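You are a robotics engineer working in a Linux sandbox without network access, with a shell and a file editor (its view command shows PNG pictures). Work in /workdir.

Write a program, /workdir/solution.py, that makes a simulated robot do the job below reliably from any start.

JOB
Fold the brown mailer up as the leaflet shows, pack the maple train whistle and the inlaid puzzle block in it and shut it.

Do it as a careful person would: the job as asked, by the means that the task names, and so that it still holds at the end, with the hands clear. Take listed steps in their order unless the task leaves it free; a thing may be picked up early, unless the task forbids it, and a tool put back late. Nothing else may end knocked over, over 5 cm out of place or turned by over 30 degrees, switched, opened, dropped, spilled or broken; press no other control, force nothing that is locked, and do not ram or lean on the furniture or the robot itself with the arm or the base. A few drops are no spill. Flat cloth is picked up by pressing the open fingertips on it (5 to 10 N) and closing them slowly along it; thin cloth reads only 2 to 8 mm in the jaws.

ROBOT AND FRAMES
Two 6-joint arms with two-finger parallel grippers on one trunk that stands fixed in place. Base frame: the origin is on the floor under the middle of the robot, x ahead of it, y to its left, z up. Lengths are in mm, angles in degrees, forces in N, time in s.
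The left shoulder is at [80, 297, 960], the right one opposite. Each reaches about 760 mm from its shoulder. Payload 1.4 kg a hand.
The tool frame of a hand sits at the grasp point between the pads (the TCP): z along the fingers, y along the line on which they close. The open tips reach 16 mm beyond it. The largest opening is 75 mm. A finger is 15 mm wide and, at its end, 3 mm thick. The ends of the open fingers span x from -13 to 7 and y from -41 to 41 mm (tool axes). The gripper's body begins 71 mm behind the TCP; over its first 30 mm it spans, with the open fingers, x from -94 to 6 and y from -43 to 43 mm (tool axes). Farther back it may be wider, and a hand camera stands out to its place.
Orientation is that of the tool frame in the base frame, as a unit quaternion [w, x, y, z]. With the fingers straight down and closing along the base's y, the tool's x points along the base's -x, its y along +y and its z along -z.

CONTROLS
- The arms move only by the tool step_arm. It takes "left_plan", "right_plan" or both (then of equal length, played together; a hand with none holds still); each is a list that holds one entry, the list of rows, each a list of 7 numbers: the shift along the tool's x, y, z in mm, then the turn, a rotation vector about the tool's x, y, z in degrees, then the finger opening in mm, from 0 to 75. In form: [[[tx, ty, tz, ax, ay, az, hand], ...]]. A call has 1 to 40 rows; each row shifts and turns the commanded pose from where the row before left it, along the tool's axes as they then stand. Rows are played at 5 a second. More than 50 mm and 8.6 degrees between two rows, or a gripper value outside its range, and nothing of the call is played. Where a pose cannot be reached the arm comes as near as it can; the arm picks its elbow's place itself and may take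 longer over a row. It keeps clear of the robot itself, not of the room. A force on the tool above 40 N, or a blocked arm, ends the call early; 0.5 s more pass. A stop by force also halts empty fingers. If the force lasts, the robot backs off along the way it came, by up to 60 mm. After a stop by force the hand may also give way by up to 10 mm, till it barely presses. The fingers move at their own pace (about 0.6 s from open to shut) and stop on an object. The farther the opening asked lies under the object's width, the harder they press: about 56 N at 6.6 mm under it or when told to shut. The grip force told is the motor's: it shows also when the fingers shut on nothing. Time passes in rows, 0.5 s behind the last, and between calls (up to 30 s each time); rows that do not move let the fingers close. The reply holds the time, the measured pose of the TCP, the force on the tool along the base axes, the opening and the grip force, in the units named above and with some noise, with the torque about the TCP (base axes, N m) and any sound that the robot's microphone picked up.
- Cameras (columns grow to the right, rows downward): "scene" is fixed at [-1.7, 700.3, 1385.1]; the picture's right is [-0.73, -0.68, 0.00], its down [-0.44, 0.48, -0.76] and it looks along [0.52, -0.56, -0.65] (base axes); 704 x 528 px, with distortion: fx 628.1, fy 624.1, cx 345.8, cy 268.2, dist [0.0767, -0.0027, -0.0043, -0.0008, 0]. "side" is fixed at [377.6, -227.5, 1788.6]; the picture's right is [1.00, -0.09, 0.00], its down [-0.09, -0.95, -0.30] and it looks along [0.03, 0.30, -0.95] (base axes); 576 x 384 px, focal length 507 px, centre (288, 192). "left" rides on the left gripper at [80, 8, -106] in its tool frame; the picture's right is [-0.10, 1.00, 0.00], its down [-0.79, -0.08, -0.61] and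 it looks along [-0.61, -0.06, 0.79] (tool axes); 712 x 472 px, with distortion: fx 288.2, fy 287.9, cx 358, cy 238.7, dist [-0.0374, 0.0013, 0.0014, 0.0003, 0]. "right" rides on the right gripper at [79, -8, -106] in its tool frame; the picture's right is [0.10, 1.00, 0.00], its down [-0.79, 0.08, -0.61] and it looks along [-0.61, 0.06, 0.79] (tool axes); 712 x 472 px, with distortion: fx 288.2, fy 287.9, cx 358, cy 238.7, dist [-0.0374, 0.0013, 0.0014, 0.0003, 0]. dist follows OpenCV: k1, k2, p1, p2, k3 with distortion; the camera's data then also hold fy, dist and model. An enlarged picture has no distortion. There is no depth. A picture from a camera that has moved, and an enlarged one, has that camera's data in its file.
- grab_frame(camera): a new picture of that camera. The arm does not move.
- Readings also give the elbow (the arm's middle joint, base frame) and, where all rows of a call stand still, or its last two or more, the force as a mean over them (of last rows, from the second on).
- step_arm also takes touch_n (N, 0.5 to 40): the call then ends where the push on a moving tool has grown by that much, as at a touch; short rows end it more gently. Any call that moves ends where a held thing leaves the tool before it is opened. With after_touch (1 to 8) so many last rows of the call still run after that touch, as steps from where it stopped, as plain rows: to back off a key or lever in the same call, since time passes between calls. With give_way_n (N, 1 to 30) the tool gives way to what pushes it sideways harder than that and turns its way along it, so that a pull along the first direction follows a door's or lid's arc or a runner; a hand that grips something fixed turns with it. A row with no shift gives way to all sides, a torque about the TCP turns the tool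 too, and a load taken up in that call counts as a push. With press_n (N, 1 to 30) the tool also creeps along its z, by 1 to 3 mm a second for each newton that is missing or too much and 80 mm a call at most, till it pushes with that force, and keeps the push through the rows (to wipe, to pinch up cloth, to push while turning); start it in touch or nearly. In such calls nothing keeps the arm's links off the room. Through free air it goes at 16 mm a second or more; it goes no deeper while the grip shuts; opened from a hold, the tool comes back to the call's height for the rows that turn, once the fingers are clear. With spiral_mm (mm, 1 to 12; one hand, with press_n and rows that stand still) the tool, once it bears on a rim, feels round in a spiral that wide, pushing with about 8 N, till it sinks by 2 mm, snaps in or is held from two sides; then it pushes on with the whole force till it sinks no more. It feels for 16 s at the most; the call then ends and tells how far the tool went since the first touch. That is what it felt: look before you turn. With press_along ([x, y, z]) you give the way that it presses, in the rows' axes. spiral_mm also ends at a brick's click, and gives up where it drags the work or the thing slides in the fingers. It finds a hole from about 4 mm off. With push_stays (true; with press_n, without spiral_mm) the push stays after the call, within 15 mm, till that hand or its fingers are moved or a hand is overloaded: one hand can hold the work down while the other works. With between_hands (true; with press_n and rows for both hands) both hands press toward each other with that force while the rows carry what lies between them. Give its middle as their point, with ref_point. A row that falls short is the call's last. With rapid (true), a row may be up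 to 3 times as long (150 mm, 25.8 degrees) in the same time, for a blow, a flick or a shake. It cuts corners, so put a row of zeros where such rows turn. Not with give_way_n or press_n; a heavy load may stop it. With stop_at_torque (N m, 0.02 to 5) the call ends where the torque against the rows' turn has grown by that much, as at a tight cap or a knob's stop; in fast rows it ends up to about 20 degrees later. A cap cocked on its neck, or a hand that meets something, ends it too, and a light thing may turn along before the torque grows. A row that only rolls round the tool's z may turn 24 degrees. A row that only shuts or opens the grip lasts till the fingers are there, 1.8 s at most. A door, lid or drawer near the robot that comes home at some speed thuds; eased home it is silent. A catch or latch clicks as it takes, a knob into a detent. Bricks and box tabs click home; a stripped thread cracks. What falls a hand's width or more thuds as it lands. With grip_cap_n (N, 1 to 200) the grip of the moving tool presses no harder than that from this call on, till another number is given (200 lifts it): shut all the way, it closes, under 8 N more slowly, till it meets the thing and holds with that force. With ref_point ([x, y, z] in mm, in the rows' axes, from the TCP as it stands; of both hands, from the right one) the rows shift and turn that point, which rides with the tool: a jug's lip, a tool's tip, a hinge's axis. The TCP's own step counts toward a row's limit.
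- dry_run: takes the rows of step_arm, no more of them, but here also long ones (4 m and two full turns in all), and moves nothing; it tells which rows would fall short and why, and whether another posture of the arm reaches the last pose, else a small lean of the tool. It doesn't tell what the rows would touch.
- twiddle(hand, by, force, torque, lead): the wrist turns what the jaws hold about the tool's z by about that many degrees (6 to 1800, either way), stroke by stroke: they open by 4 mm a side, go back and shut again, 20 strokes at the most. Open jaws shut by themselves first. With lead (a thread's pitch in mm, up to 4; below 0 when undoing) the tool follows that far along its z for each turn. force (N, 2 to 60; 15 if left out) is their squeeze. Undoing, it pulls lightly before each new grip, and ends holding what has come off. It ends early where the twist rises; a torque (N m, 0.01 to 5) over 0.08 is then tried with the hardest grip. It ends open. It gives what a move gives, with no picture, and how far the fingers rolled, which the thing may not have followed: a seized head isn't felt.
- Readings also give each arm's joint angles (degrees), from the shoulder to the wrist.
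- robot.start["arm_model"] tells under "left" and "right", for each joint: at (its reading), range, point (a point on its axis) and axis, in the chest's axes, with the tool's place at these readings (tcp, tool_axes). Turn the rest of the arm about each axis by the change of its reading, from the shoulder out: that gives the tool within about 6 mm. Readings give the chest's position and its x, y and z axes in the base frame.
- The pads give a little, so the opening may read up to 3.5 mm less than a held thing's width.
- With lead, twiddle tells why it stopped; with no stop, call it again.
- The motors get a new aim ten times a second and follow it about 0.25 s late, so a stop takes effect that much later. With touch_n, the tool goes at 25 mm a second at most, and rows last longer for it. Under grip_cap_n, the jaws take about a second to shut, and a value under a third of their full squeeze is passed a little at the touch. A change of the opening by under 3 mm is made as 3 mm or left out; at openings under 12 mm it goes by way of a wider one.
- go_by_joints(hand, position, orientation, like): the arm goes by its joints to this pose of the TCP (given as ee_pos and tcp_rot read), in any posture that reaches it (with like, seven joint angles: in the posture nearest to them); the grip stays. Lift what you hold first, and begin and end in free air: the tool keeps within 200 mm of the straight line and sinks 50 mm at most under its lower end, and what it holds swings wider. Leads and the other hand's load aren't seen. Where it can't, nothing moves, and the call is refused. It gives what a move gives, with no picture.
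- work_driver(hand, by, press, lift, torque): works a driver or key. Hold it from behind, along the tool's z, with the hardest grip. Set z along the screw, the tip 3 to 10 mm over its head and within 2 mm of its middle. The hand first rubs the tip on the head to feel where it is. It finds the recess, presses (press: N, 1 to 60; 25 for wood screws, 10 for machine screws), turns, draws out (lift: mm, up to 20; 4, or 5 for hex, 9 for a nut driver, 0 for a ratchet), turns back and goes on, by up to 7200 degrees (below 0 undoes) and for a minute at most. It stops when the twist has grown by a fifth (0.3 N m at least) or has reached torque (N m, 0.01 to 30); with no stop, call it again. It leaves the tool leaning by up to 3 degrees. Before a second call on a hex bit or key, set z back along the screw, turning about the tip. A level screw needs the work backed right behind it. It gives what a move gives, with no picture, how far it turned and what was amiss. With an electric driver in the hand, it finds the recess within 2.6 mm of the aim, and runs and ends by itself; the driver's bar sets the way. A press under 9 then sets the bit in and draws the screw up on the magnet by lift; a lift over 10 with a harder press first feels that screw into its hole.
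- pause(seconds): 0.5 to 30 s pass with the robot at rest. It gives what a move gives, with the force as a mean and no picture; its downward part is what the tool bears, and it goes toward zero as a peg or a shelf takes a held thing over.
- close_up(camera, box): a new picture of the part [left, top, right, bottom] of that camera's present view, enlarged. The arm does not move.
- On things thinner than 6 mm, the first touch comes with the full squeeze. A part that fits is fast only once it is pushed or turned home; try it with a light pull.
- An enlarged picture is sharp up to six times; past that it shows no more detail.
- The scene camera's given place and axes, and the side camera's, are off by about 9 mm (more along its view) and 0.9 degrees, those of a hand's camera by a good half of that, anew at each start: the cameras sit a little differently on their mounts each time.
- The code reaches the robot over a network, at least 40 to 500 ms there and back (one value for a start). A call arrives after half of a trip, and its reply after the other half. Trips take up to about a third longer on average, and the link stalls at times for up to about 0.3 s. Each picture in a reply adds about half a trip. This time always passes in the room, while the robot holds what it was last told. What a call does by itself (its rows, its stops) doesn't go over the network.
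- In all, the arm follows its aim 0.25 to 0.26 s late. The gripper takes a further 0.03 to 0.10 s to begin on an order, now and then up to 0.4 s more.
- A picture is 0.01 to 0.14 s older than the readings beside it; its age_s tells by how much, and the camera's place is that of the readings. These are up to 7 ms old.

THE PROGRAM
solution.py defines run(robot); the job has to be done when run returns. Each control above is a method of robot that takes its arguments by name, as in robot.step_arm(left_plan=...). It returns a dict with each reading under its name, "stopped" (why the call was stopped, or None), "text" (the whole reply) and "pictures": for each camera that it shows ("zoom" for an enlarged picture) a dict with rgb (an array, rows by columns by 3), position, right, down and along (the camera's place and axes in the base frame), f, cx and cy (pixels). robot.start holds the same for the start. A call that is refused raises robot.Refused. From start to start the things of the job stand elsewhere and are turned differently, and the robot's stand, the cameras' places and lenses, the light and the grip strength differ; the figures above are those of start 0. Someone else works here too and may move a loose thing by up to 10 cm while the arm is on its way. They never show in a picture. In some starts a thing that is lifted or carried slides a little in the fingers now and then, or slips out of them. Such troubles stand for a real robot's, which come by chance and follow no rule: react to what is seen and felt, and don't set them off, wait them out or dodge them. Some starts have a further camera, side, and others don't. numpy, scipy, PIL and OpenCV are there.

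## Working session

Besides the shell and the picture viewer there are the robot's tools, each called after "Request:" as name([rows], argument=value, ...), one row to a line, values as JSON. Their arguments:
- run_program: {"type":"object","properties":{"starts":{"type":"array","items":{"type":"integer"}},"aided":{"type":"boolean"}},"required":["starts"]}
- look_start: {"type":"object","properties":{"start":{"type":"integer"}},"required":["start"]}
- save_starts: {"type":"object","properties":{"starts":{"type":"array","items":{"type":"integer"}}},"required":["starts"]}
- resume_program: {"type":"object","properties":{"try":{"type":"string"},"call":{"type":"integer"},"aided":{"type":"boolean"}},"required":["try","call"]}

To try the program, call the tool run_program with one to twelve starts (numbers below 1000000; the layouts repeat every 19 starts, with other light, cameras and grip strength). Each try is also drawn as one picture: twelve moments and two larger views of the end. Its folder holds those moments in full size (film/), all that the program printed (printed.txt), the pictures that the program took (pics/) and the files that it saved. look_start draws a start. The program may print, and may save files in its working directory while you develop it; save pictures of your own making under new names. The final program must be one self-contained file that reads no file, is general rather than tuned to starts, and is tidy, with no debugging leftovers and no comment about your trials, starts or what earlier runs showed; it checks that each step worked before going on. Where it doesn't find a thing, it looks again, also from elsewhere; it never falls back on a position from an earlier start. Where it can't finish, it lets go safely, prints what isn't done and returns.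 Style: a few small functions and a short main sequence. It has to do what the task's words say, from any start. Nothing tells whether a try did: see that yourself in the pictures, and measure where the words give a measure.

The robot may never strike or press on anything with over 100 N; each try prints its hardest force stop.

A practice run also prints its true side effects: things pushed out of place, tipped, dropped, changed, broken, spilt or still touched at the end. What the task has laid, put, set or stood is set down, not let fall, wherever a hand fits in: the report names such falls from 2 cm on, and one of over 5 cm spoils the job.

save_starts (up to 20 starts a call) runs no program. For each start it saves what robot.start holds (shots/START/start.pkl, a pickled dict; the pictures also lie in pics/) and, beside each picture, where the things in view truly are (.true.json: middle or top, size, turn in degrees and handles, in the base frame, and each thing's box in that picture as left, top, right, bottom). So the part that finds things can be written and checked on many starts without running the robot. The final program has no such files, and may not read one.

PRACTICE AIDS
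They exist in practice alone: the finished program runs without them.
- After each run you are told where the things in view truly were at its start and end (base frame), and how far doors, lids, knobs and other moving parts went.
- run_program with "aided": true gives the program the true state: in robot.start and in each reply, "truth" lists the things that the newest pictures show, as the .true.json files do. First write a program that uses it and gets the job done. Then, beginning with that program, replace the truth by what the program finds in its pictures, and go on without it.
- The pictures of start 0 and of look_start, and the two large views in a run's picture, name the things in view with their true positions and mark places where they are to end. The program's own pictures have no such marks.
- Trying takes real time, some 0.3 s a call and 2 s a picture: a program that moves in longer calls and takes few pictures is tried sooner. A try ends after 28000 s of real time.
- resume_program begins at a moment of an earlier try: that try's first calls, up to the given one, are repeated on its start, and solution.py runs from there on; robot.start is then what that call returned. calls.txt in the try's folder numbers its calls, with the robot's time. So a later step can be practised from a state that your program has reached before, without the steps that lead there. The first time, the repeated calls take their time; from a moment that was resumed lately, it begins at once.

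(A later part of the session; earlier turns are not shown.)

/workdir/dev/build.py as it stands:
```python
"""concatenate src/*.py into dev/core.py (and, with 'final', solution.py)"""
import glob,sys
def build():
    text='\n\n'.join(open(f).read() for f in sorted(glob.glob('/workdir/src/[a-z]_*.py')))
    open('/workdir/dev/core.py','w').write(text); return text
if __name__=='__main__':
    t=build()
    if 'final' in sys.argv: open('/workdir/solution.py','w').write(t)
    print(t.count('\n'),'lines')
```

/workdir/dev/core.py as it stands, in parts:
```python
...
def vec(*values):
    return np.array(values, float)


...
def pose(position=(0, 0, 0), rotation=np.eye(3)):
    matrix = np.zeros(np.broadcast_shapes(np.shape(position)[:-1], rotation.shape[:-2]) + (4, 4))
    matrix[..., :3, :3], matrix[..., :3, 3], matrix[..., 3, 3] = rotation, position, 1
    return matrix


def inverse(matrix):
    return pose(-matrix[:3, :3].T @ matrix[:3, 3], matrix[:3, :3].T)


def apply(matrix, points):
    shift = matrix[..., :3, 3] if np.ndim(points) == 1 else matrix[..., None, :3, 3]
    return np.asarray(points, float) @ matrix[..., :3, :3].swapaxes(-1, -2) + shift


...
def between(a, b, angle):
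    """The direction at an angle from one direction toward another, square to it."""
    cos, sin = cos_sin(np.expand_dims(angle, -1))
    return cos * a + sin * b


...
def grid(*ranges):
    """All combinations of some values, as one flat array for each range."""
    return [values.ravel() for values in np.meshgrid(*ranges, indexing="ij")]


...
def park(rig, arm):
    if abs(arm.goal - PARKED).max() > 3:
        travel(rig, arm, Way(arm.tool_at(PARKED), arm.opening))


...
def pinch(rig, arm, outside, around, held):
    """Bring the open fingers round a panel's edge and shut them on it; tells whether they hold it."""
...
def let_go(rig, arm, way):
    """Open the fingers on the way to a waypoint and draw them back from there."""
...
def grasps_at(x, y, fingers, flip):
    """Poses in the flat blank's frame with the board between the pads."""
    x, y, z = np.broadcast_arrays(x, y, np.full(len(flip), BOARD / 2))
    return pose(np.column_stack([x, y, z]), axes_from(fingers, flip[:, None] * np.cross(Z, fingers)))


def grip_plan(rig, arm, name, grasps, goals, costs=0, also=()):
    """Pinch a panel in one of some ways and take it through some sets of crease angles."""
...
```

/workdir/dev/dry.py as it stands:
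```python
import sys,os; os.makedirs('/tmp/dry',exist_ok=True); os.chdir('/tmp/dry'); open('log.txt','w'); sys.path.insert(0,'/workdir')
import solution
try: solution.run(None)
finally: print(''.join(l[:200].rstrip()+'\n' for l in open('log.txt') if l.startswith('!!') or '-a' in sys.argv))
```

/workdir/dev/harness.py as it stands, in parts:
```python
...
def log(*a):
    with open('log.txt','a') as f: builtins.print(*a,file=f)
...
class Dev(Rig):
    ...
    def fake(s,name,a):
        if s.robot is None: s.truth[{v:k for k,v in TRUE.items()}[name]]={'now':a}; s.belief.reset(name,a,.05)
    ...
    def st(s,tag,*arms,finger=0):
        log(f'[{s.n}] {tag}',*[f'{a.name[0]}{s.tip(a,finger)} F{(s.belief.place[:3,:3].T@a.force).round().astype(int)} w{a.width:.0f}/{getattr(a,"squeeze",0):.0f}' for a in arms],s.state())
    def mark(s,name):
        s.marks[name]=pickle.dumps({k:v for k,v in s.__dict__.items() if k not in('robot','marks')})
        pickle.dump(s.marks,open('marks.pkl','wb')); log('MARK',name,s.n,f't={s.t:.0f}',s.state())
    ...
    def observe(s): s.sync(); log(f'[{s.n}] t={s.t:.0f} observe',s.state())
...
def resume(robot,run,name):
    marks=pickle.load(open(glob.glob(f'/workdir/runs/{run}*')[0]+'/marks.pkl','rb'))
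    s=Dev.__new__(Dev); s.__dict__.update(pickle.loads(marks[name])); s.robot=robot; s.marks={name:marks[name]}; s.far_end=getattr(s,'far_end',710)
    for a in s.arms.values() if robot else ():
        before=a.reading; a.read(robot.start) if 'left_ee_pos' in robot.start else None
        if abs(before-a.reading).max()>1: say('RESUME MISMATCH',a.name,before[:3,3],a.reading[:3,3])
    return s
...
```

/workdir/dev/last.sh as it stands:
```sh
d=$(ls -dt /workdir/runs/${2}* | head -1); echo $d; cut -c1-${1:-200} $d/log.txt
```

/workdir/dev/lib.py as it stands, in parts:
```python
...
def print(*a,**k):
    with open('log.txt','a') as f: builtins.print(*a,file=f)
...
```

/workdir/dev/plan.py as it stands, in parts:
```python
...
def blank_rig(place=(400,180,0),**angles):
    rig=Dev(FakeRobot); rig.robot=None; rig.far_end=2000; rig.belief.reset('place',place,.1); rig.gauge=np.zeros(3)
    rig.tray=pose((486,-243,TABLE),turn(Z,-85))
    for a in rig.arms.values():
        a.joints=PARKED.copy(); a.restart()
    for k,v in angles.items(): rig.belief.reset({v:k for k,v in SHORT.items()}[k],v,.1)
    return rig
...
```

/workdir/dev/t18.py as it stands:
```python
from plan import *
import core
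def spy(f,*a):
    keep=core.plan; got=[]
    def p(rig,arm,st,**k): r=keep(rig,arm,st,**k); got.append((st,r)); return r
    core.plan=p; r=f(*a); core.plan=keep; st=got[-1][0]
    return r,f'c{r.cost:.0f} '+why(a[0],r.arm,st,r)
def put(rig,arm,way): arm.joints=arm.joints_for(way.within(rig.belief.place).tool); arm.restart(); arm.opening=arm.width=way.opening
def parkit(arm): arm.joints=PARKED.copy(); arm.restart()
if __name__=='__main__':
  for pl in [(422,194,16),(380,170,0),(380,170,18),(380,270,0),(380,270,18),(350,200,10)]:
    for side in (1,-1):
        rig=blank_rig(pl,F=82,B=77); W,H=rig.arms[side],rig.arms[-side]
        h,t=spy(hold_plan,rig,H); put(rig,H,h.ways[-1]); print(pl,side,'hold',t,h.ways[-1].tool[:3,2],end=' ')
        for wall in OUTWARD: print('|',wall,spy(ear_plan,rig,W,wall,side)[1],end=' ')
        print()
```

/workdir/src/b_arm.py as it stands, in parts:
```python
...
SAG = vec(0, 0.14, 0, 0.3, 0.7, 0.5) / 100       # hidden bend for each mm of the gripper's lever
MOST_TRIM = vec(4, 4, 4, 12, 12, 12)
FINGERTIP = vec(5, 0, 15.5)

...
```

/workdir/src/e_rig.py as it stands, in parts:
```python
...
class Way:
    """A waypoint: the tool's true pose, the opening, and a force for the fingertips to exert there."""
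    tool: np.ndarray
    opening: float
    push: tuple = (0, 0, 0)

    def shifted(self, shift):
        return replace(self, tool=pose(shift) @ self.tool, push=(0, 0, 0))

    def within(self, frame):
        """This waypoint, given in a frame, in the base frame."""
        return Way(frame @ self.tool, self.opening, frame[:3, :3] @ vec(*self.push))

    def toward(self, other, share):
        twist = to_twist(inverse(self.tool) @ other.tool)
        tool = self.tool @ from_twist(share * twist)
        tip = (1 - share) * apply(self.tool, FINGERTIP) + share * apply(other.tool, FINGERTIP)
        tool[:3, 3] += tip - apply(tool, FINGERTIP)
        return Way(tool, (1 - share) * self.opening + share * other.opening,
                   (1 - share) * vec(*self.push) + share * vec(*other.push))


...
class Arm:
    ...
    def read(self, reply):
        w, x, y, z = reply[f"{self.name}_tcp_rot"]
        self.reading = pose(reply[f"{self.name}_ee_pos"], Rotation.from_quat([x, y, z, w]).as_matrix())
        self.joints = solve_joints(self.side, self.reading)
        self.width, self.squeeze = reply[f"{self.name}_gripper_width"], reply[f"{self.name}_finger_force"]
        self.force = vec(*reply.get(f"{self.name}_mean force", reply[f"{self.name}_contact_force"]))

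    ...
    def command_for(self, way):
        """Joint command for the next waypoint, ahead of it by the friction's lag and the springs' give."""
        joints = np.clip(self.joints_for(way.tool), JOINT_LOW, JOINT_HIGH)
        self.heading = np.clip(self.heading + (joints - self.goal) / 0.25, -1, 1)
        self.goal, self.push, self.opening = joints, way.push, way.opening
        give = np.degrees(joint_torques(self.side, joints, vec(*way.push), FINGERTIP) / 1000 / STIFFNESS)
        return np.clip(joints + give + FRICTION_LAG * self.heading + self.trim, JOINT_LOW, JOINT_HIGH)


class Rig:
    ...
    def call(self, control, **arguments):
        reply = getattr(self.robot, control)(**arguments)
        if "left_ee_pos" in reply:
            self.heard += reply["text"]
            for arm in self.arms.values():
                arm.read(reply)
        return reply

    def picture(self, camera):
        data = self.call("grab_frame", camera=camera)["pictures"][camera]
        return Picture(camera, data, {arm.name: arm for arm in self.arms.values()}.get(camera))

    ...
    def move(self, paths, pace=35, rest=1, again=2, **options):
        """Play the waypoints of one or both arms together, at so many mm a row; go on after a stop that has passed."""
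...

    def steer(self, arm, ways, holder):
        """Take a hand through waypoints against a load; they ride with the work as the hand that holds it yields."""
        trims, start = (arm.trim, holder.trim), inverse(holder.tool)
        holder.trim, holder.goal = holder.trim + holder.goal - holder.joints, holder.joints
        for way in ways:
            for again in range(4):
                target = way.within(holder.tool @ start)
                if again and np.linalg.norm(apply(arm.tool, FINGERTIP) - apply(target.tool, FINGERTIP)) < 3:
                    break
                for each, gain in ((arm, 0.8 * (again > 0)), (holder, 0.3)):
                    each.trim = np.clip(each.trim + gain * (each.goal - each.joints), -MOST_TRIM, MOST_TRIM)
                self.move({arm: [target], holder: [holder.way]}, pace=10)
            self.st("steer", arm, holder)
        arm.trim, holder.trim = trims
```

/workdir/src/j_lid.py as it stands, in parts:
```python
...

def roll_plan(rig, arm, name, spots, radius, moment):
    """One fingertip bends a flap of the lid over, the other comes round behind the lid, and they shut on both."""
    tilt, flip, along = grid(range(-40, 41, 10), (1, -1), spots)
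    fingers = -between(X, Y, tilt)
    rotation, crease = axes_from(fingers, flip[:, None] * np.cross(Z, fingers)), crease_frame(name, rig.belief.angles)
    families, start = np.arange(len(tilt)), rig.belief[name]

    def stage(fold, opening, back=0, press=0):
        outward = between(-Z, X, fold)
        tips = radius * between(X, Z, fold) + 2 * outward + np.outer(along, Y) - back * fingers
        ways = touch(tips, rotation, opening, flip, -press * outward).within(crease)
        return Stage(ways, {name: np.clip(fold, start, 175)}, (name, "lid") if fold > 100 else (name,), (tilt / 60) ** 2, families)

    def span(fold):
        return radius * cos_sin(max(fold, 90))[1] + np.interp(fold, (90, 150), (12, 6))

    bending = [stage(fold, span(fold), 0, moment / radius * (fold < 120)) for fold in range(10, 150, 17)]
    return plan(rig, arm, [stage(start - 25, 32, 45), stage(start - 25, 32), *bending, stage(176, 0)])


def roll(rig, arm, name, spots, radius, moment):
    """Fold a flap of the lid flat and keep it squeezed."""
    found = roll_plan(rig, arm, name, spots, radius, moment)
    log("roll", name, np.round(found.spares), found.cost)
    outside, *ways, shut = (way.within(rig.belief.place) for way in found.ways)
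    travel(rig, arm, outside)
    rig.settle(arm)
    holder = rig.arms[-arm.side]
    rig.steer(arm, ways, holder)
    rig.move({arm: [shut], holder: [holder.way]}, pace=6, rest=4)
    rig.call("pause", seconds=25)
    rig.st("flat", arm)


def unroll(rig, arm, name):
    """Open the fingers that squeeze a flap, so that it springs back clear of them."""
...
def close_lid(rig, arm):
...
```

```bash
cd /workdir; sh dev/last.sh 170 | grep -v come | tail -60
```

```text
/workdir/runs/057_start9
roll left wing [-1. 12. 12. 14. 16. 18. 13.  9. 24. 24. 23. 23.] 4.695456664027714
[377] steer l[ 92.7 114.3 118.4] F[ 3  1 -1] w32/0 r[ 62.9 -69.1 106.3] F[-1  0  0] w2/53 tuck=100 | [383. 135.   2.] z742 t0
[378] steer l[ 74.6 115.7 119.2] F[ 1 -1  0] w42/0 r[ 59.5 -68.6 106.3] F[-2 -2  1] w2/53 tuck=100 LW=9 | [377. 135.   3.] z743 t1
[381] steer l[ 55.5 116.9 120.7] F[ 4  2 -1] w42/0 r[ 51.6 -66.6 105.5] F[-3 -2  1] w2/53 tuck=100 LW=12 | [363. 135.   6.] z744 t1
[384] steer l[ 46.9 113.7 121.9] F[ 4  4 -1] w42/0 r[ 51.3 -67.1 105.6] F[-5 -3  1] w2/53 tuck=100 LW=23 | [361. 134.   7.] z744 t2
[388] steer l[ 76.6 101.4 119.5] F[-2 -1  1] w42/0 r[ 77.1 -70.7 107.7] F[-1  0  0] w2/53 tuck=100 LW=30 | [402. 137.  -1.] z743 t1
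[389] steer l[ 75.4  92.8 118.5] F[ 0  1 -2] w42/0 r[ 76.8 -70.5 107.9] F[-1 -1  0] w2/53 tuck=100 LW=29 | [402. 137.  -1.] z743 t1
[393] steer l[ 62.5  86.7 119.7] F[ 1  1 -1] w42/0 r[ 67.3 -69.2 106.5] F[-1  0  1] w2/53 tuck=100 LW=29 | [392. 135.   1.] z742 t0
[395] steer l[ 55.2  77.3 120.7] F[3 2 0] w38/0 r[ 65.7 -69.6 106.6] F[1 0 0] w2/54 tuck=100 LW=29 | [389. 135.   1.] z742 t0
[397] steer l[ 53.2  70.9 120.1] F[-1 -1  0] w31/0 r[ 63.6 -69.2 106.7] F[ 0  0 -1] w2/53 tuck=100 LW=29 | [386. 134.   2.] z742 t0
[398] steer l[ 54.8  65.8 119.2] F[ 2  1 -2] w23/0 r[ 63.6 -69.5 106.4] F[0 0 0] w2/53 tuck=100 LW=26 | [386. 134.   2.] z742 t0
[400] flat l[ 59.3  62.6 119.6] F[3 4 0] w2/53 tuck=100 | [384. 131.   3.] z742 t0
[402] away r[  66.5 -112.7  119.7] F[ 2  2 -1] w32/0 tuck=100 | [384. 128.   3.] z742 t0
[402] t=1188 observe tuck=100 | [384. 128.   3.] z742 t0
roll right wing [ 6. 10. 10. 11. 12. 13. 12.  9. 15.  9.  3. -1.] 2.2928684577468763
[409] steer r[  92.9 -113.1  121.2] F[1 0 1] w32/0 l[ 58.3  64.6 119.7] F[1 1 0] w2/52 tuck=100 | [383. 127.   2.] z742 t0
[413] steer r[  73.1 -118.5  126.5] F[ 1  0 -2] w42/0 l[ 56.4  63.  121.7] F[ 1  1 -1] w2/53 tuck=100 LW=3 RW=9 | [379. 123.   1.] z745 t1
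[417] steer r[  66.7 -117.6  121.8] F[ 3 -2  0] w42/0 l[ 55.   63.6 118.7] F[-1  3  0] w2/54 tuck=100 LW=4 RW=11 | [375. 125.   0.] z742 t0
[421] steer r[  63.1 -111.3  123.6] F[ 4 -5  1] w42/0 l[ 54.6  64.7 119.1] F[-5  3  0] w2/53 tuck=100 LW=4 RW=16 | [374. 128.   0.] z742 t0
[425] steer r[  49.4 -100.1  118.3] F[-1 -2  1] w42/0 l[ 60.5  64.9 118.7] F[-1  3 -1] w2/53 tuck=100 LW=4 RW=76 | [379. 127.   2.] z744 t3
[429] steer r[ 59.3 -93.6 118.3] F[-1 -3  1] w42/0 l[ 65.4  65.9 119.3] F[0 2 0] w2/53 tuck=100 RW=86 | [392. 128.   3.] z742 t0
[430] steer r[ 60.8 -86.2 118.1] F[-3 -4  1] w42/0 l[ 65.7  66.8 119.5] F[ 1  2 -1] w2/53 tuck=100 RW=98 | [393. 129.   4.] z742 t0
[431] steer r[ 63.2 -77.7 118.7] F[-2 -3  1] w38/0 l[ 65.5  66.8 119.9] F[ 3  2 -2] w2/53 tuck=100 RW=116 | [393. 129.   4.] z742 t0
[435] steer r[ 57.6 -67.1 118.1] F[ 2  0 -1] w31/0 l[ 60.4  66.5 119.6] F[ 3  2 -1] w2/53 tuck=100 RW=138 | [387. 129.   3.] z742 t0
[436] steer r[ 56.4 -62.9 119. ] F[-2 -3  0] w23/0 l[ 58.5  65.6 119.8] F[ 1  2 -1] w2/53 tuck=100 RW=150 | [384. 128.   3.] z743 t0
[438] flat r[ 59.5 -60.6 119.1] F[-3 -4  0] w6/53 tuck=100 RW=172 | [384. 130.   3.] z743 t1
[439] unrolled l[ 37.1 123.8 155.6] F[-1 -2  0] w65/0 tuck=100 LW=23 RW=172 | [382. 133.   2.] z743 t1
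[439] t=1259 observe tuck=100 LW=23 RW=172 | [382. 133.   2.] z743 t1
[441] unrolled r[  43.2 -128.9  135.8] F[ 2  2 -1] w65/0 tuck=100 LW=23 RW=104 | [388. 140.   4.] z741 t0
[441] t=1270 observe tuck=100 LW=23 RW=104 | [388. 140.   4.] z741 t0
[442] t=1279 observe tuck=100 LW=23 RW=104 | [388. 140.   4.] z741 t0
MARK flaps 443 t=1279 tuck=100 LW=23 RW=104 | [388. 140.   4.] z741 t0
close [-1. 15. 18. 25. 31. 28. 33. 38. 27. 12. 18. 18.  9. 34.] 3.5850244649851986
[446] close l[ 54.8  -0.4 174.6] F[ 3 -1  1] w43/0 tuck=101 LW=23 RW=104 | [388. 140.   4.] z741 t0
[447] close l[ 38.1   0.8 161.8] F[ 1 -1  5] w32/1 lid=7 tuck=116 LW=23 RW=104 | [389. 140.   4.] z741 t0
[448] close l[ 25.9   0.5 159.3] F[ 2 -1  7] w26/11 lid=11 tuck=116 LW=23 RW=104 | [389. 140.   4.] z741 t0
[449] close l[ 15.5  -0.2 155.7] F[ 1 -1  8] w25/8 lid=16 tuck=116 LW=23 RW=104 | [389. 140.   4.] z741 t0
[450] close l[  3.    0.3 148.2] F[ 0 -1  9] w25/6 lid=25 tuck=116 LW=23 RW=104 | [389. 140.   4.] z741 t0
[451] close l[-12.5   0.9 135.5] F[-1  0 10] w24/6 lid=37 tuck=116 LW=16 RW=104 | [389. 140.   4.] z741 t0
[452] close l[-17.9  -0.2 115.8] F[1 0 4] w22/7 lid=53 tuck=116 RW=103 | [400. 141.   4.] z741 t0
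[453] close l[-26.4  -0.2  96.2] F[ 1 -1  3] w21/5 lid=66 tuck=116 LW=-10 RW=103 | [402. 141.   4.] z741 t0
[454] close l[-30.1  -0.1  77. ] F[0 0 4] w20/8 lid=78 tuck=116 LW=-19 RW=103 | [404. 142.   4.] z741 t0
[455] close l[-35.4   1.1  83.8] F[-2  1  1] w44/0 lid=74 tuck=101 LW=-17 RW=103 | [403. 142.   4.] z741 t0
[456] close l[-38.7   0.6  79.3] F[-2  1  2] w50/1 lid=78 tuck=100 LW=-20 RW=103 | [403. 142.   4.] z741 t0
[457] close l[-41.4  -0.5  62.3] F[ 1  0 13] w50/0 lid=89 tuck=100 LW=-28 RW=103 | [403. 142.   4.] z741 t0
[458] close l[-45.9   1.7 122.3] F[ 0  0 -1] w50/0 F=89 B=91 lid=52 tuck=100 LO=90 LT=94 LI=85 Lf=90 Lb=90 LW=-4 RW=103 | [387. 144.   4.] z741 t0
[462] t=1344 observe F=89 B=91 lid=51 tuck=100 LO=90 LT=94 LI=85 Lf=90 Lb=90 LW=-4 RW=103 | [387. 144.   4.] z741 t0
```

View /workdir/runs/057_start9/film.png

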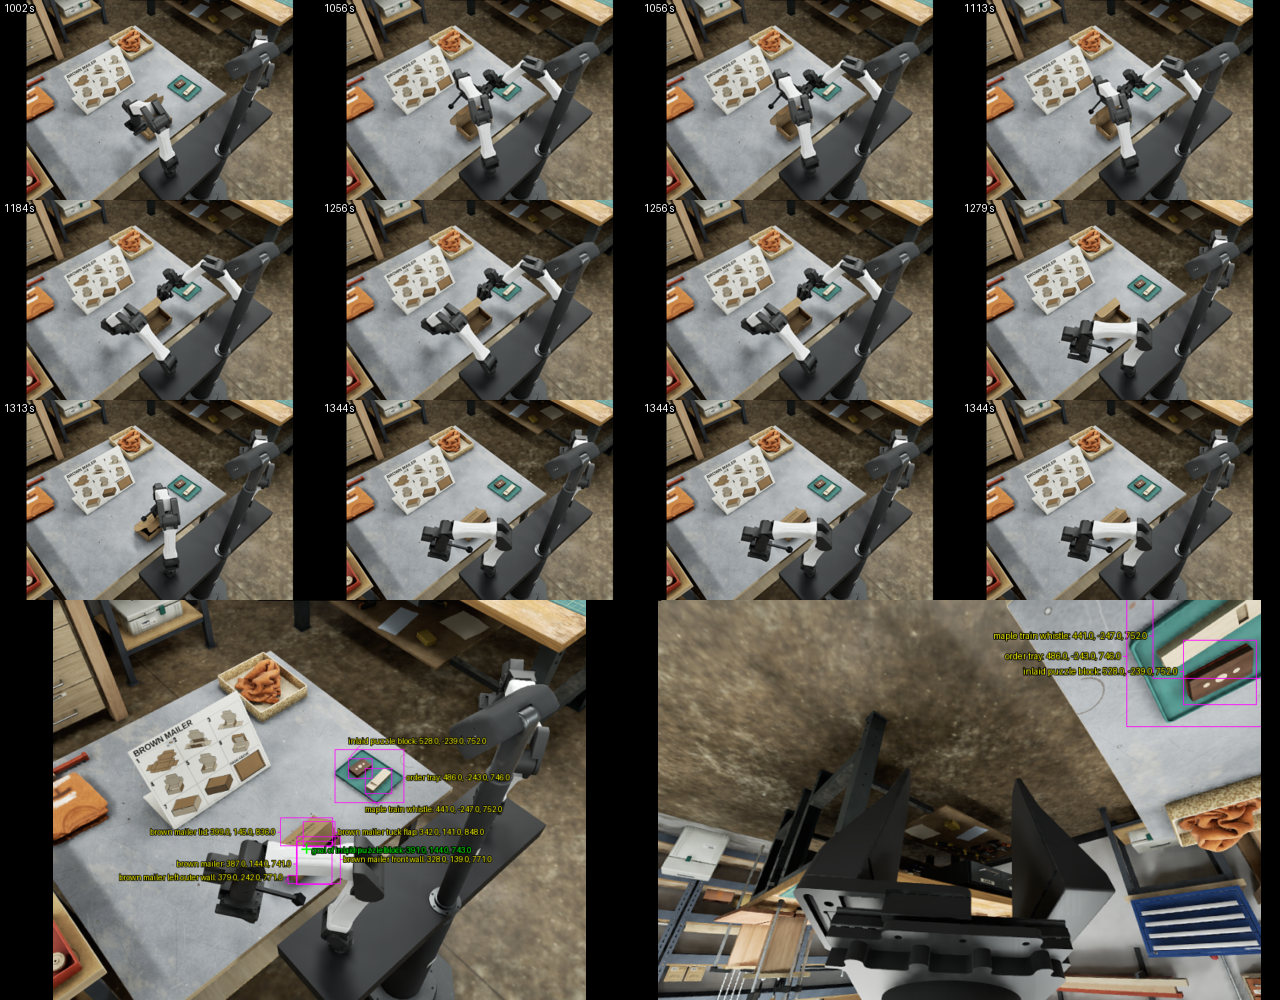

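```bash
cd /workdir; python3 - <<'E'
p='src/e_rig.py'; s=open(p).read()
s=s[:s.index('    def steer(')].rstrip()+'\n'
s=s.replace('''    push: tuple = (0, 0, 0)

    def shifted''','''    push: tuple = (0, 0, 0)
    at: tuple = tuple(FINGERTIP)       # where the force acts, in the tool frame

    def shifted''')
s=s.replace("(1 - share) * vec(*self.push) + share * vec(*other.push))","(1 - share) * vec(*self.push) + share * vec(*other.push), other.at)")
s=s.replace("vec(*way.push), FINGERTIP) / 1000","vec(*way.push), way.at) / 1000")
open(p,'w').write(s)
p='src/b_arm.py'; s=open(p).read()
s=s.replace("MOST_TRIM = vec(4, 4, 4, 12, 12, 12)\n",""); open(p,'w').write(s)
p='src/j_lid.py'; s=open(p).read()
s=s.replace('''def roll_plan(''','''def bend_plan(rig, arm, name, farthest):
    """Pinch a flap of the lid and bend it as far as there is room for the hand."""
    slant, flip = grid(range(10, 81, 10), (1, -1))
    outward, along = (X, arm.side * Y) if name == "tuck" else (arm.side * Y, X)
    spot = vec(268, arm.side * 66) if name == "tuck" else vec(198, arm.side * 123)
    grasps = grasps_at(*spot, -between(outward, along, slant), flip)
    return grip_plan(rig, arm, name, grasps, [{name: fold} for fold in np.linspace(rig.belief[name], farthest, 7)])


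def bend(rig, arm, name, farthest):
    found = bend_plan(rig, arm, name, farthest)
    log("bend", name, found.picks[0], np.round(found.spares), found.cost)
    outside, around, *ways = (way.within(rig.belief.place) for way in found.ways)
    if pinch(rig, arm, outside, around, ways[0]):
        for way in ways[1:]:
            rig.move({arm: [way]}, pace=12)
            rig.st("bend", arm, rig.arms[-arm.side])
        rig.call("pause", seconds=25)
        rig.move({arm: ways[-2:-4:-1]}, pace=12)
    let_go(rig, arm, arm.way)


def roll_plan(''')
s=s.replace("for fold in range(10, 150, 17)]","for fold in np.linspace(start + 10, 146, 6)]")
s=s.replace('''    rig.steer(arm, ways, holder)
    rig.move({arm: [shut], holder: [holder.way]}, pace=6, rest=4)
''','''    held = holder.way
    for way in ways:
        rig.move({arm: [way], holder: [replace(held, push=-way.push, at=apply(inverse(held.tool) @ way.tool, FINGERTIP))]}, pace=10)
        rig.st("roll", arm, holder)
    rig.move({arm: [shut], holder: [held]}, pace=6, rest=4)
''')
open(p,'w').write(s)
E
cd dev; python3 build.py; cd ..; cat > solution.py <<'E'
import sys; sys.path.insert(0,'/workdir/dev')
from plan import *
def run(robot):
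    rig=resume(robot,'056','tuck'); L,R=rig.left,rig.right
    first,second=R,L
    bend(rig, second, f"{second.name} wing", 115); rig.fake("left wing",65); rig.observe()
    roll(rig, second, f"{second.name} wing", -second.side * vec(178, 190), 32, 110)
    let_go(rig, first, first.way)
    rig.observe()
    bend(rig, first, f"{first.name} wing", 115); rig.fake("right wing",65); rig.observe()
    roll(rig, first, f"{first.name} wing", -first.side * vec(178, 190), 32, 110)
    for arm in (second, first):
        unroll(rig, arm, f"{arm.name} wing")
        rig.fake(f"{arm.name} wing", 100)
        rig.observe()
        park(rig, arm)
    rig.observe(); rig.picture('scene'); rig.mark('flaps')
    close_lid(rig,L); rig.picture('scene'); park(rig,L)
    if robot: rig.call('pause',seconds=20)
    rig.observe(); rig.picture('scene')
E
python3 dev/dry.py -a | grep  '^[a-z!]' | head -40
```

```text
1311 lines
bend left wing 5 [ -4.   4.   4.  17.  17.  13.   3.  -9. -10.] 52.84456656478358
roll left wing [ 3. 16. 14. 10. 24. 24. 24. 23. 23.] 2.6675627652817138
bend right wing 0 [ 9. 13. 13. 16. 16. 16.  7. -4. -7.] 16.94264198122952
roll right wing [ 1. 10. 12. 10. 14. 12.  7.  5.  2.] 1.5949151189276547
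close [-2. 15. 17. 24. 31. 28. 33. 31. 26. 13. 19. 18.  8. 34.] 3.8583871404076007
```

```bash
cd /workdir/dev; cat t23.py | head -20; cat > t25.py <<'E'
from t18 import *
BOX=dict(F=90,B=90,**{s+k:90 for s in 'LR' for k in 'OTIfb'})
for pl in [(383,134,1),(360,60,0),(400,60,0)]:
  for tuck in (0,100):
    for side in (1,-1):
        rig=blank_rig(pl,**BOX,tuck=tuck); rig.tray=pose((0,-900,0)); W,H=rig.arms[side],rig.arms[-side]
        h,t=spy(clamp_plan,rig,H); put(rig,H,h.ways[-1])
        for far in (100,125):
            r,t=spy(bend_plan,rig,W,f'{W.name} wing',far); print(pl,'tuck',tuck,side,far,r.picks[0],t)
        if not tuck:
            for far in (110,135):
                r,t=spy(bend_plan,rig,W,'tuck',far); print('    tuck',side,far,r.picks[0],t)
E
python3 t25.py
```

```text
from t18 import *
BOX=dict(F=89,B=89,LO=90,LT=90,LI=90,RO=90,RT=90,RI=90,Lf=90,Lb=90,Rf=90,Rb=90)
def wing_spots(side): return -side*(vec(178,190))
if __name__=='__main__':
  for pl in eval(sys.argv[1]):
    for first in (1,-1):
        rig=blank_rig(pl,**BOX); rig.tray=pose((0,-900,0)); A,B=rig.arms[first],rig.arms[-first]
        c,t=spy(clamp_plan,rig,A); put(rig,A,c.ways[-1]); print(pl,first,'clamp',t,end=' ')
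        r,t=spy(roll_plan,rig,B,'tuck',-first*vec(0,20,40),38,200); print('| tuck',t,end=' '); rig.belief.reset('tuck',102,.1)
        r,t=spy(roll_plan,rig,B,f'{B.name} wing',wing_spots(B.side),35,60); print('| wing',t,end=' '); rig.belief.reset(f'{B.name} wing',175,.1); put(rig,B,r.ways[-1])
        r,t=spy(roll_plan,rig,A,f'{A.name} wing',wing_spots(A.side),35,60); print('| wing',t,flush=True)
(383, 134, 1) tuck 0 1 100 7 c3 4j6 10j6 10j6 18lid 18lid 18lid 18tuck 13tuck 9tuck
(383, 134, 1) tuck 0 1 125 7 c6 4j6 10j6 10j6 18lid 18lid 18lid 13tuck 7tuck -1tuck
    tuck 1 110 10 c22222 2j4 16j4 6lid 4LW 2LW 1LW 1LW -16j4 -51j4
    tuck 1 135 10 c44113 2j4 16j4 6lid 3LW 1LW 1LW -12j4 -55j4 -78j4
(383, 134, 1) tuck 0 -1 100 4 c3 28j5 23lid 17lid 17lid 17lid 17lid 17lid 17lid 17lid
(383, 134, 1) tuck 0 -1 125 6 c6 37j5 24lid 18lid 18lid 18lid 18lid 13tuck 7tuck -1tuck
    tuck -1 110 14 c162 17j5 21j5 19RW 19RW 21lid 21lid 8j4 -5j4 -15j4
    tuck -1 135 14 c2058 17j5 21j5 19RW 20RW 21lid 13j4 -4j4 -16j4 -23j4
(383, 134, 1) tuck 100 1 100 7 c40 4j6 10j6 10j6 18lid 18lid 12tuck 6tuck -4tuck -10tuck
(383, 134, 1) tuck 100 1 125 11 c68 14j4 11tuck 7lid 7lid 4tuck -2tuck -7tuck -10tuck -10tuck
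(383, 134, 1) tuck 100 -1 100 0 c7 10j5 15j5 15j5 16lid 16j4 13j4 13tuck 2tuck -4tuck
(383, 134, 1) tuck 100 -1 125 4 c58 28j5 23lid 17lid 17lid 17lid 10tuck -1tuck -9tuck -10tuck
(360, 60, 0) tuck 0 1 100 5 c3 10j6 20j6 17lid 17lid 17lid 16j3 13j3 16j3 17lid
(360, 60, 0) tuck 0 1 125 5 c5 10j6 20j6 17lid 17lid 17lid 13j3 16j3 17lid 12tuck
    tuck 1 110 14 c20500 3j5 -0LW -7LW -18LW -13LW -16LW -12LW -10LW -30j4
    tuck 1 135 12 c44269 12j5 11LW -2LW -7LW -7LW -6LW -16LW -41j4 -62j4
(360, 60, 0) tuck 0 -1 100 4 c3 24j5 23lid 17lid 17lid 17lid 17lid 17lid 17lid 17lid
(360, 60, 0) tuck 0 -1 125 4 c5 24j5 23lid 17lid 17lid 17lid 17lid 17lid 17lid 12tuck
    tuck -1 110 13 c6446 -13j6 -23j6 -23j6 -15j6 -7RW -4RW -8RW -17RW -22j4
    tuck -1 135 13 c29582 -13j6 -23j6 -23j6 -13j6 -7RW -6RW -15RW -24j4 -37j4
(360, 60, 0) tuck 100 1 100 3 c19 -5j6 11j6 11j6 16j5 17lid 8j3 5j3 1tuck -7tuck
(360, 60, 0) tuck 100 1 125 3 c34 -5j6 11j6 11j6 16lid 12j3 5j3 1tuck -7tuck -7tuck
(360, 60, 0) tuck 100 -1 100 0 c8 4j5 8j5 8j5 16lid 10j4 5j4 7j4 2tuck -4tuck
(360, 60, 0) tuck 100 -1 125 2 c28 14j5 16j5 16j5 16lid 17lid 13tuck 1tuck -7tuck -7tuck
(400, 60, 0) tuck 0 1 100 5 c3 11j6 21j6 17lid 17lid 17lid 17lid 17lid 17lid 17lid
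(400, 60, 0) tuck 0 1 125 5 c5 11j6 21j6 17lid 17lid 17lid 17lid 17lid 17lid 12tuck
    tuck 1 110 14 c2315 3j5 -0LW -7LW -18LW -13LW -16LW -12LW -7LW -22j4
    tuck 1 135 14 c26640 3j5 -0LW -7LW -19LW -15LW -14LW -7LW -25j4 -47j4
(400, 60, 0) tuck 0 -1 100 4 c3 24j5 23lid 17lid 17lid 17lid 17lid 17lid 17lid 17lid
(400, 60, 0) tuck 0 -1 125 4 c5 24j5 23lid 17lid 17lid 17lid 17lid 17lid 17lid 12tuck
    tuck -1 110 14 c1494 9j5 13j5 13j5 17j5 21j5 21lid 6j4 -10j4 -22j4
    tuck -1 135 13 c24014 -10j6 -20j6 -20j6 -11j6 -7RW -6RW -10RW -17j4 -31j4
(400, 60, 0) tuck 100 1 100 3 c16 -2j6 12j5 12j5 16j5 17lid 17lid 10tuck 1tuck -7tuck
(400, 60, 0) tuck 100 1 125 3 c31 -2j6 12j5 12j5 16lid 17lid 13tuck 1tuck -7tuck -7tuck
(400, 60, 0) tuck 100 -1 100 0 c8 3j5 7j5 7j5 16lid 15j4 9j4 10j4 2tuck -4tuck
(400, 60, 0) tuck 100 -1 125 2 c28 13j5 16j5 16j5 16lid 17lid 13tuck 1tuck -7tuck -7tuck
```

```bash
cd /workdir; sed -i 's/wing", 115); rig.fake("left wing",65)/wing", 84); rig.fake("left wing",46)/; s/wing", 115); rig.fake("right wing",65)/wing", 90); rig.fake("right wing",50)/' solution.py; python3 dev/dry.py -a | grep  '^[a-z!]' | head -40
```

```text
bend left wing 7 [ 7. 13. 13. 18. 18. 15. 10.  5. -4.] 6.989490124402163
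roll left wing [ 1. 14. 17. 15.  9. 24. 24. 23. 23.] 3.068193100453795
bend right wing 0 [ 9. 13. 13. 16. 16. 16. 16.  8. -2.] 4.577573833090509
roll right wing [-0.  9. 11. 12.  9. 14.  8.  5.  2.] 1.9955636299795567
close [-2. 15. 17. 24. 31. 28. 33. 31. 26. 13. 19. 18.  8. 34.] 3.8583871404076007
```

Request:
resume_program(try="056_start9", call=373, aided=true)

```text
start 9: the program ran to its end; ended at 1400 s after 81 calls; force stops 0; side effects: none; picture: runs/058_start9/film.png
truly, at the start (base frame, mm): brown mailer middle [409.0, 166.0, 741.0], turned -82.0 degrees; maple train whistle middle [441.0, -247.0, 752.0], turned -82.0 degrees; brown mailer inside top [413.0, 167.0, 743.0], turned -82.0 degrees; inlaid puzzle block middle [528.0, -239.0, 752.0], turned -89.0 degrees; brown mailer front wall middle [322.0, 154.0, 741.0], turned to 0.0 degrees (shut 90.0, open 0.0); brown mailer right front ear middle [340.0, 34.0, 741.0], turned to -0.0 degrees (shut 90.0, open 0.0); brown mailer left front ear middle [305.0, 274.0, 741.0], turned to -0.0 degrees (shut 90.0, open 0.0); brown mailer right outer wall middle [427.0, 40.0, 741.0], turned to -0.0 degrees (shut 90.0, open 0.0); brown mailer right wall top middle [432.0, 7.0, 741.0], turned to 0.0 degrees (shut 90.0, open 0.0); brown mailer left outer wall middle [390.0, 293.0, 741.0], turned to -0.0 degrees (shut 90.0, open 0.0); brown mailer back wall middle [497.0, 179.0, 741.0], turned to -0.0 degrees (shut 90.0, open 0.0); brown mailer right inner wall middle [437.0, -25.0, 741.0], turned to 0.0 degrees (shut 90.0, open 0.0); brown mailer left wall top middle [386.0, 326.0, 741.0], turned to 0.0 degrees (shut 90.0, open 0.0); brown mailer right back ear middle [513.0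, 59.0, 741.0], turned to 0.0 degrees (shut 90.0, open 0.0); brown mailer left inner wall middle [381.0, 357.0, 741.0], turned to 0.0 degrees (shut 90.0, open 0.0); brown mailer left back ear middle [478.0, 299.0, 741.0], turned to 0.0 degrees (shut 90.0, open 0.0)
truly, at the end (base frame, mm): brown mailer middle [405.0, 139.0, 741.0], turned -82.0 degrees; maple train whistle middle [441.0, -247.0, 752.0], turned -82.0 degrees; inlaid puzzle block middle [528.0, -239.0, 752.0], turned -89.0 degrees; brown mailer left lid wing middle [392.0, 220.0, 819.0], turned to 103.2 degrees (shut 90.0, open 0.0); brown mailer left wall top middle [392.0, 233.0, 801.0], turned to 89.7 degrees (shut 90.0, open 0.0); brown mailer left outer wall middle [391.0, 236.0, 771.0], turned to 89.5 degrees (shut 90.0, open 0.0); brown mailer tuck flap middle [360.0, 132.0, 846.0], turned to 100.0 degrees (shut 90.0, open 0.0); brown mailer lid middle [417.0, 140.0, 835.0], turned to 52.1 degrees (shut 90.0, open 0.0); brown mailer front wall middle [346.0, 130.0, 771.0], turned to 89.4 degrees (shut 90.0, open 0.0); order tray middle [486.0, -243.0, 746.0], turned -85.0 degrees
truly, parts that move: brown mailer front wall turns from 90 (shut) to 0 (open) degrees: 0 at the start, 0 to 89.8 on the way, 89.4 at the end; brown mailer right front ear turns from 90 (shut) to 0 (open) degrees: -0 at the start, -0 to 89.5 on the way, 89.5 at the end; brown mailer left front ear turns from 90 (shut) to 0 (open) degrees: -0 at the start, -0 to -0 on the way, -0 at the end; brown mailer right outer wall turns from 90 (shut) to 0 (open) degrees: -0 at the start, -0 to 89.5 on the way, 89.5 at the end; brown mailer right wall top turns from 90 (shut) to 0 (open) degrees: 0 at the start, 0 to 85.8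 on the way, 85.7 at the end; brown mailer left outer wall turns from 90 (shut) to 0 (open) degrees: -0 at the start, -0 to 89.5 on the way, 89.5 at the end; brown mailer back wall turns from 90 (shut) to 0 (open) degrees: -0 at the start, -0 to 91.3 on the way, 91.2 at the end; brown mailer right inner wall turns from 90 (shut) to 0 (open) degrees: 0 at the start, 0 to 93.6 on the way, 93.6 at the end
```

```bash
cd /workdir; sh dev/last.sh 170 | grep -v come | tail -70
```

```text
/workdir/runs/058_start9
bend left wing 7 [ 7. 13. 13. 18. 18. 15. 10.  5. -4.] 6.989490124402163
[376] around l[ 60.9 115.8 125. ] F[3 2 0] w32/0 tuck=100 | [383. 135.   2.] z742 t0
[377] shut l[ 60.  114.2 124.9] F[2 1 0] w2/53 tuck=100 | [384. 135.   2.] z742 t0
[378] bend l[ 53.5 113.6 125.7] F[3 1 0] w2/54 r[ 62.4 -69.1 106.6] F[-2 -1  0] w2/53 tuck=100 LW=14 | [383. 135.   2.] z743 t0
[379] bend l[ 47.2 111.3 125.4] F[ 3  1 -1] w2/53 r[ 62.3 -69.  106.5] F[-2 -2  0] w2/53 tuck=100 LW=28 | [383. 135.   3.] z742 t0
[380] bend l[ 42.  107.5 125.7] F[3 2 0] w2/52 r[ 62.4 -68.9 106.4] F[-2 -1  0] w2/53 tuck=100 LW=42 | [383. 135.   3.] z742 t0
[381] bend l[ 38.2 102.7 125.6] F[2 1 0] w2/53 r[ 62.4 -68.9 106.4] F[-1 -1  0] w2/53 tuck=100 LW=55 | [382. 135.   2.] z742 t0
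[382] bend l[ 34.5  96.9 126. ] F[2 0 0] w2/53 r[ 62.4 -68.9 106.4] F[-1 -2  0] w2/53 tuck=100 LW=69 | [383. 135.   3.] z742 t0
[383] bend l[ 31.8  87.  126.3] F[-1  4  0] w2/53 r[ 64.1 -72.7 106.4] F[ 0 -4 -1] w2/52 tuck=100 LW=78 | [384. 128.   4.] z742 t0
[387] away l[ 12.4 121.7 158.9] F[3 0 0] w32/0 tuck=100 LW=45 | [383. 134.   2.] z742 t1
[387] t=1166 observe tuck=100 LW=45 | [383. 134.   2.] z742 t1
roll left wing [ 1. 14. 18. 15.  9. 24. 24. 23. 23.] 3.0278396386801134
[393] roll l[ 67.3 119.3 120.6] F[ 3  1 -2] w32/0 r[ 63.2 -68.6 106.1] F[-1  0 -1] w2/53 tuck=100 LW=45 | [384. 134.   2.] z742 t1
[394] roll l[ 52.3 104.2 121.8] F[ 3  3 -2] w44/0 r[ 68.4 -68.  106.5] F[-1 -2  0] w2/52 tuck=100 LW=71 | [391. 135.   1.] z742 t0
[395] roll l[ 49.5  95.6 121.5] F[ 1  3 -1] w44/0 r[ 66.9 -67.1 107.3] F[ 1 -2  0] w2/52 tuck=100 LW=83 | [390. 136.   1.] z742 t0
[396] roll l[ 49.1  87.4 121.5] F[ 1  4 -1] w44/1 r[ 64.7 -65.6 107.3] F[-1 -2  0] w2/53 tuck=100 LW=96 | [387. 136.   2.] z742 t0
[397] roll l[ 49.5  76.6 121.8] F[ 2  4 -1] w41/0 r[ 62.5 -65.5 107. ] F[ 1 -2 -1] w2/53 tuck=100 LW=114 | [385. 136.   2.] z742 t0
[398] roll l[ 51.5  72.3 120.9] F[ 1  3 -2] w34/1 r[ 66.3 -69.5 106.4] F[ 0 -1  1] w2/53 tuck=100 LW=117 | [389. 134.   1.] z742 t0
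[399] roll l[ 55.1  68.2 120.6] F[ 2  4 -2] w24/1 r[ 65.9 -71.7 106.1] F[ 0 -2  1] w2/53 tuck=100 LW=128 | [387. 131.   2.] z743 t1
[401] flat l[ 59.4  65.5 121. ] F[1 5 0] w5/10 tuck=100 LW=172 | [383. 128.   3.] z743 t1
[403] away r[  64.5 -112.8  119.1] F[ 2  2 -1] w32/0 tuck=100 LW=172 | [389. 116.   7.] z742 t0
[403] t=1220 observe tuck=100 LW=172 | [389. 116.   7.] z742 t0
bend right wing 2 [13. 15. 15. 16. 17. 17. 14.  6. -3.] 5.11608542161968
[407] around r[  60.6 -109.6  133.2] F[ 1 -1  1] w32/0 tuck=100 LW=172 | [389. 116.   7.] z742 t0
[408] shut r[  61.5 -109.8  132. ] F[ 0 -1  1] w2/53 tuck=100 LW=172 | [390. 115.   7.] z742 t0
[409] bend r[  56.9 -109.3  132.7] F[3 0 0] w2/53 l[ 57.8  70.  121.9] F[1 1 0] w4/6 tuck=100 LW=172 RW=12 | [389. 115.   7.] z742 t0
[410] bend r[  53.2 -107.1  133.4] F[ 0 -1  1] w2/53 l[ 58.3  70.5 121.5] F[1 1 0] w4/6 tuck=100 LW=172 RW=27 | [390. 115.   7.] z742 t0
[411] bend r[  51.5 -103.6  134.1] F[ 2 -1  0] w2/53 l[ 58.5  70.9 121.4] F[1 2 0] w4/6 tuck=100 LW=172 RW=44 | [393. 114.   8.] z742 t0
[412] bend r[ 49.3 -99.3 134.9] F[ 1 -1  0] w2/53 l[ 58.6  71.  121.3] F[1 2 0] w4/6 tuck=100 LW=172 RW=61 | [394. 114.   9.] z742 t0
[413] bend r[ 45.5 -94.3 134.7] F[-3 -2  2] w2/53 l[ 58.6  71.  121.3] F[0 1 0] w4/7 tuck=100 LW=172 RW=76 | [393. 114.   9.] z742 t0
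[414] bend r[ 39.4 -83.4 135.8] F[-5 -7  4] w2/54 l[ 66.9  77.3 120.6] F[5 5 1] w5/9 tuck=100 LW=172 RW=84 | [391. 127.   3.] z744 t2
[418] away r[  11.  -119.1  146.5] F[ 2  1 -1] w32/0 tuck=100 LW=172 RW=49 | [394. 117.   7.] z742 t0
[418] t=1269 observe tuck=100 LW=172 RW=49 | [394. 117.   7.] z742 t0
roll right wing [ 3.  6.  8.  9.  9. 10.  8.  1. -2.] 3.509027936871535
[421] roll r[  64.8 -116.8  121.2] F[0 0 1] w32/0 l[ 55.1  70.3 121.1] F[1 0 0] w4/6 tuck=100 LW=172 RW=48 | [393. 116.   7.] z742 t0
[422] roll r[ 47.5 -99.2 119.3] F[ 3 -2  0] w44/0 l[ 56.8  68.7 123. ] F[ 0  3 -2] w4/7 tuck=100 LW=172 RW=74 | [390. 118.   4.] z743 t1
[423] roll r[ 44.5 -91.6 120.2] F[ 2 -2 -2] w44/0 l[ 54.6  68.4 123.6] F[ 2  3 -1] w4/6 tuck=100 LW=172 RW=90 | [388. 118.   4.] z743 t1
[424] roll r[ 46.3 -84.3 120.5] F[ 1 -2 -1] w44/0 l[ 51.7  68.1 122.9] F[ 2  3 -1] w4/6 tuck=100 LW=172 RW=109 | [386. 117.   5.] z743 t1
[425] roll r[ 52.4 -77.9 123.8] F[-1 -4  1] w40/0 l[ 50.4  68.2 122.8] F[1 3 0] w4/6 tuck=100 LW=172 RW=128 | [389. 112.   7.] z744 t1
[426] roll r[ 52.2 -74.3 120.6] F[-3 -2  0] w33/0 l[ 52.7  71.6 122. ] F[-2  1 -1] w4/6 tuck=100 LW=172 RW=129 | [392. 116.   8.] z742 t1
[427] roll r[ 51.8 -67.1 119.8] F[-3 -2  1] w24/0 l[ 52.8  71.7 122.1] F[-1  1 -1] w4/7 tuck=100 LW=172 RW=139 | [394. 116.  10.] z742 t0
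[429] flat r[ 58.2 -62.4 119.4] F[-3 -4  1] w6/6 tuck=100 LW=172 RW=172 | [391. 119.   8.] z743 t1
[430] unrolled l[ 36.3 131.3 156.3] F[-1 -2  0] w64/0 tuck=100 LW=104 RW=172 | [389. 127.   6.] z742 t0
[430] t=1317 observe tuck=100 LW=104 RW=172 | [389. 127.   6.] z742 t0
[432] unrolled r[  41.1 -134.2  131.7] F[ 0  0 -1] w65/0 tuck=100 LW=103 RW=104 | [394. 132.   8.] z741 t0
[432] t=1327 observe tuck=100 LW=103 RW=104 | [394. 132.   8.] z741 t0
[433] t=1336 observe tuck=100 LW=103 RW=104 | [394. 132.   8.] z741 t0
MARK flaps 434 t=1336 tuck=100 LW=103 RW=104 | [394. 132.   8.] z741 t0
close [-2. 15. 17. 24. 31. 28. 33. 30. 26. 12. 18. 18.  9. 34.] 3.9882279799239524
[437] close l[ 56.1  -1.1 173.1] F[ 3 -2  2] w45/0 tuck=104 LW=103 RW=104 | [394. 132.   8.] z741 t0
[438] close l[ 38.8   1.2 163.1] F[ 2 -1  6] w30/1 lid=6 tuck=116 LW=103 RW=104 | [394. 132.   8.] z741 t0
[439] close l[ 26.8  -0.4 160.6] F[ 2 -1  7] w25/10 lid=10 tuck=116 LW=103 RW=104 | [394. 132.   8.] z741 t0
[440] close l[ 17.3  -0.6 157.3] F[ 1 -1  9] w25/9 lid=15 tuck=116 LW=103 RW=104 | [394. 132.   8.] z741 t0
[441] close l[  4.4  -0.5 150.2] F[0 0 9] w24/7 lid=23 tuck=116 LW=103 RW=104 | [394. 132.   8.] z741 t0
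[442] close l[-11.9  -1.1 128.7] F[-1 -1  5] w19/6 lid=46 tuck=116 LW=103 RW=103 | [405. 133.   9.] z741 t0
[443] close l[-17.9  -1.4 111.4] F[1 0 2] w12/5 lid=61 tuck=116 LW=103 RW=103 | [417. 136.   9.] z741 t0
[444] close l[-24.9  -1.7  94.3] F[ 1 -1  3] w10/20 lid=71 tuck=116 LW=103 RW=103 | [417. 136.   9.] z741 t0
[445] close l[-28.2  -1.6  76.7] F[0 0 4] w10/18 lid=80 tuck=116 LW=103 RW=103 | [418. 136.   9.] z741 t0
[446] close l[-34.9  -0.9  83.9] F[-2  2  1] w44/1 lid=76 tuck=101 LW=103 RW=103 | [418. 137.   9.] z741 t0
[447] close l[-37.6  -1.   77.5] F[-1  1  1] w50/0 lid=80 tuck=100 LW=103 RW=103 | [419. 137.   9.] z741 t0
[448] close l[-43.4   0.1  58.7] F[ 1 -1 12] w50/0 lid=92 tuck=100 LW=103 RW=103 | [415. 137.   9.] z741 t0
[449] close l[-43.7  -1.  123.3] F[ 0  1 -1] w50/0 lid=55 tuck=100 LW=103 RW=103 | [405. 139.   8.] z741 t0
[453] t=1400 observe lid=52 tuck=100 LW=103 RW=103 | [405. 139.   8.] z741 t0
```

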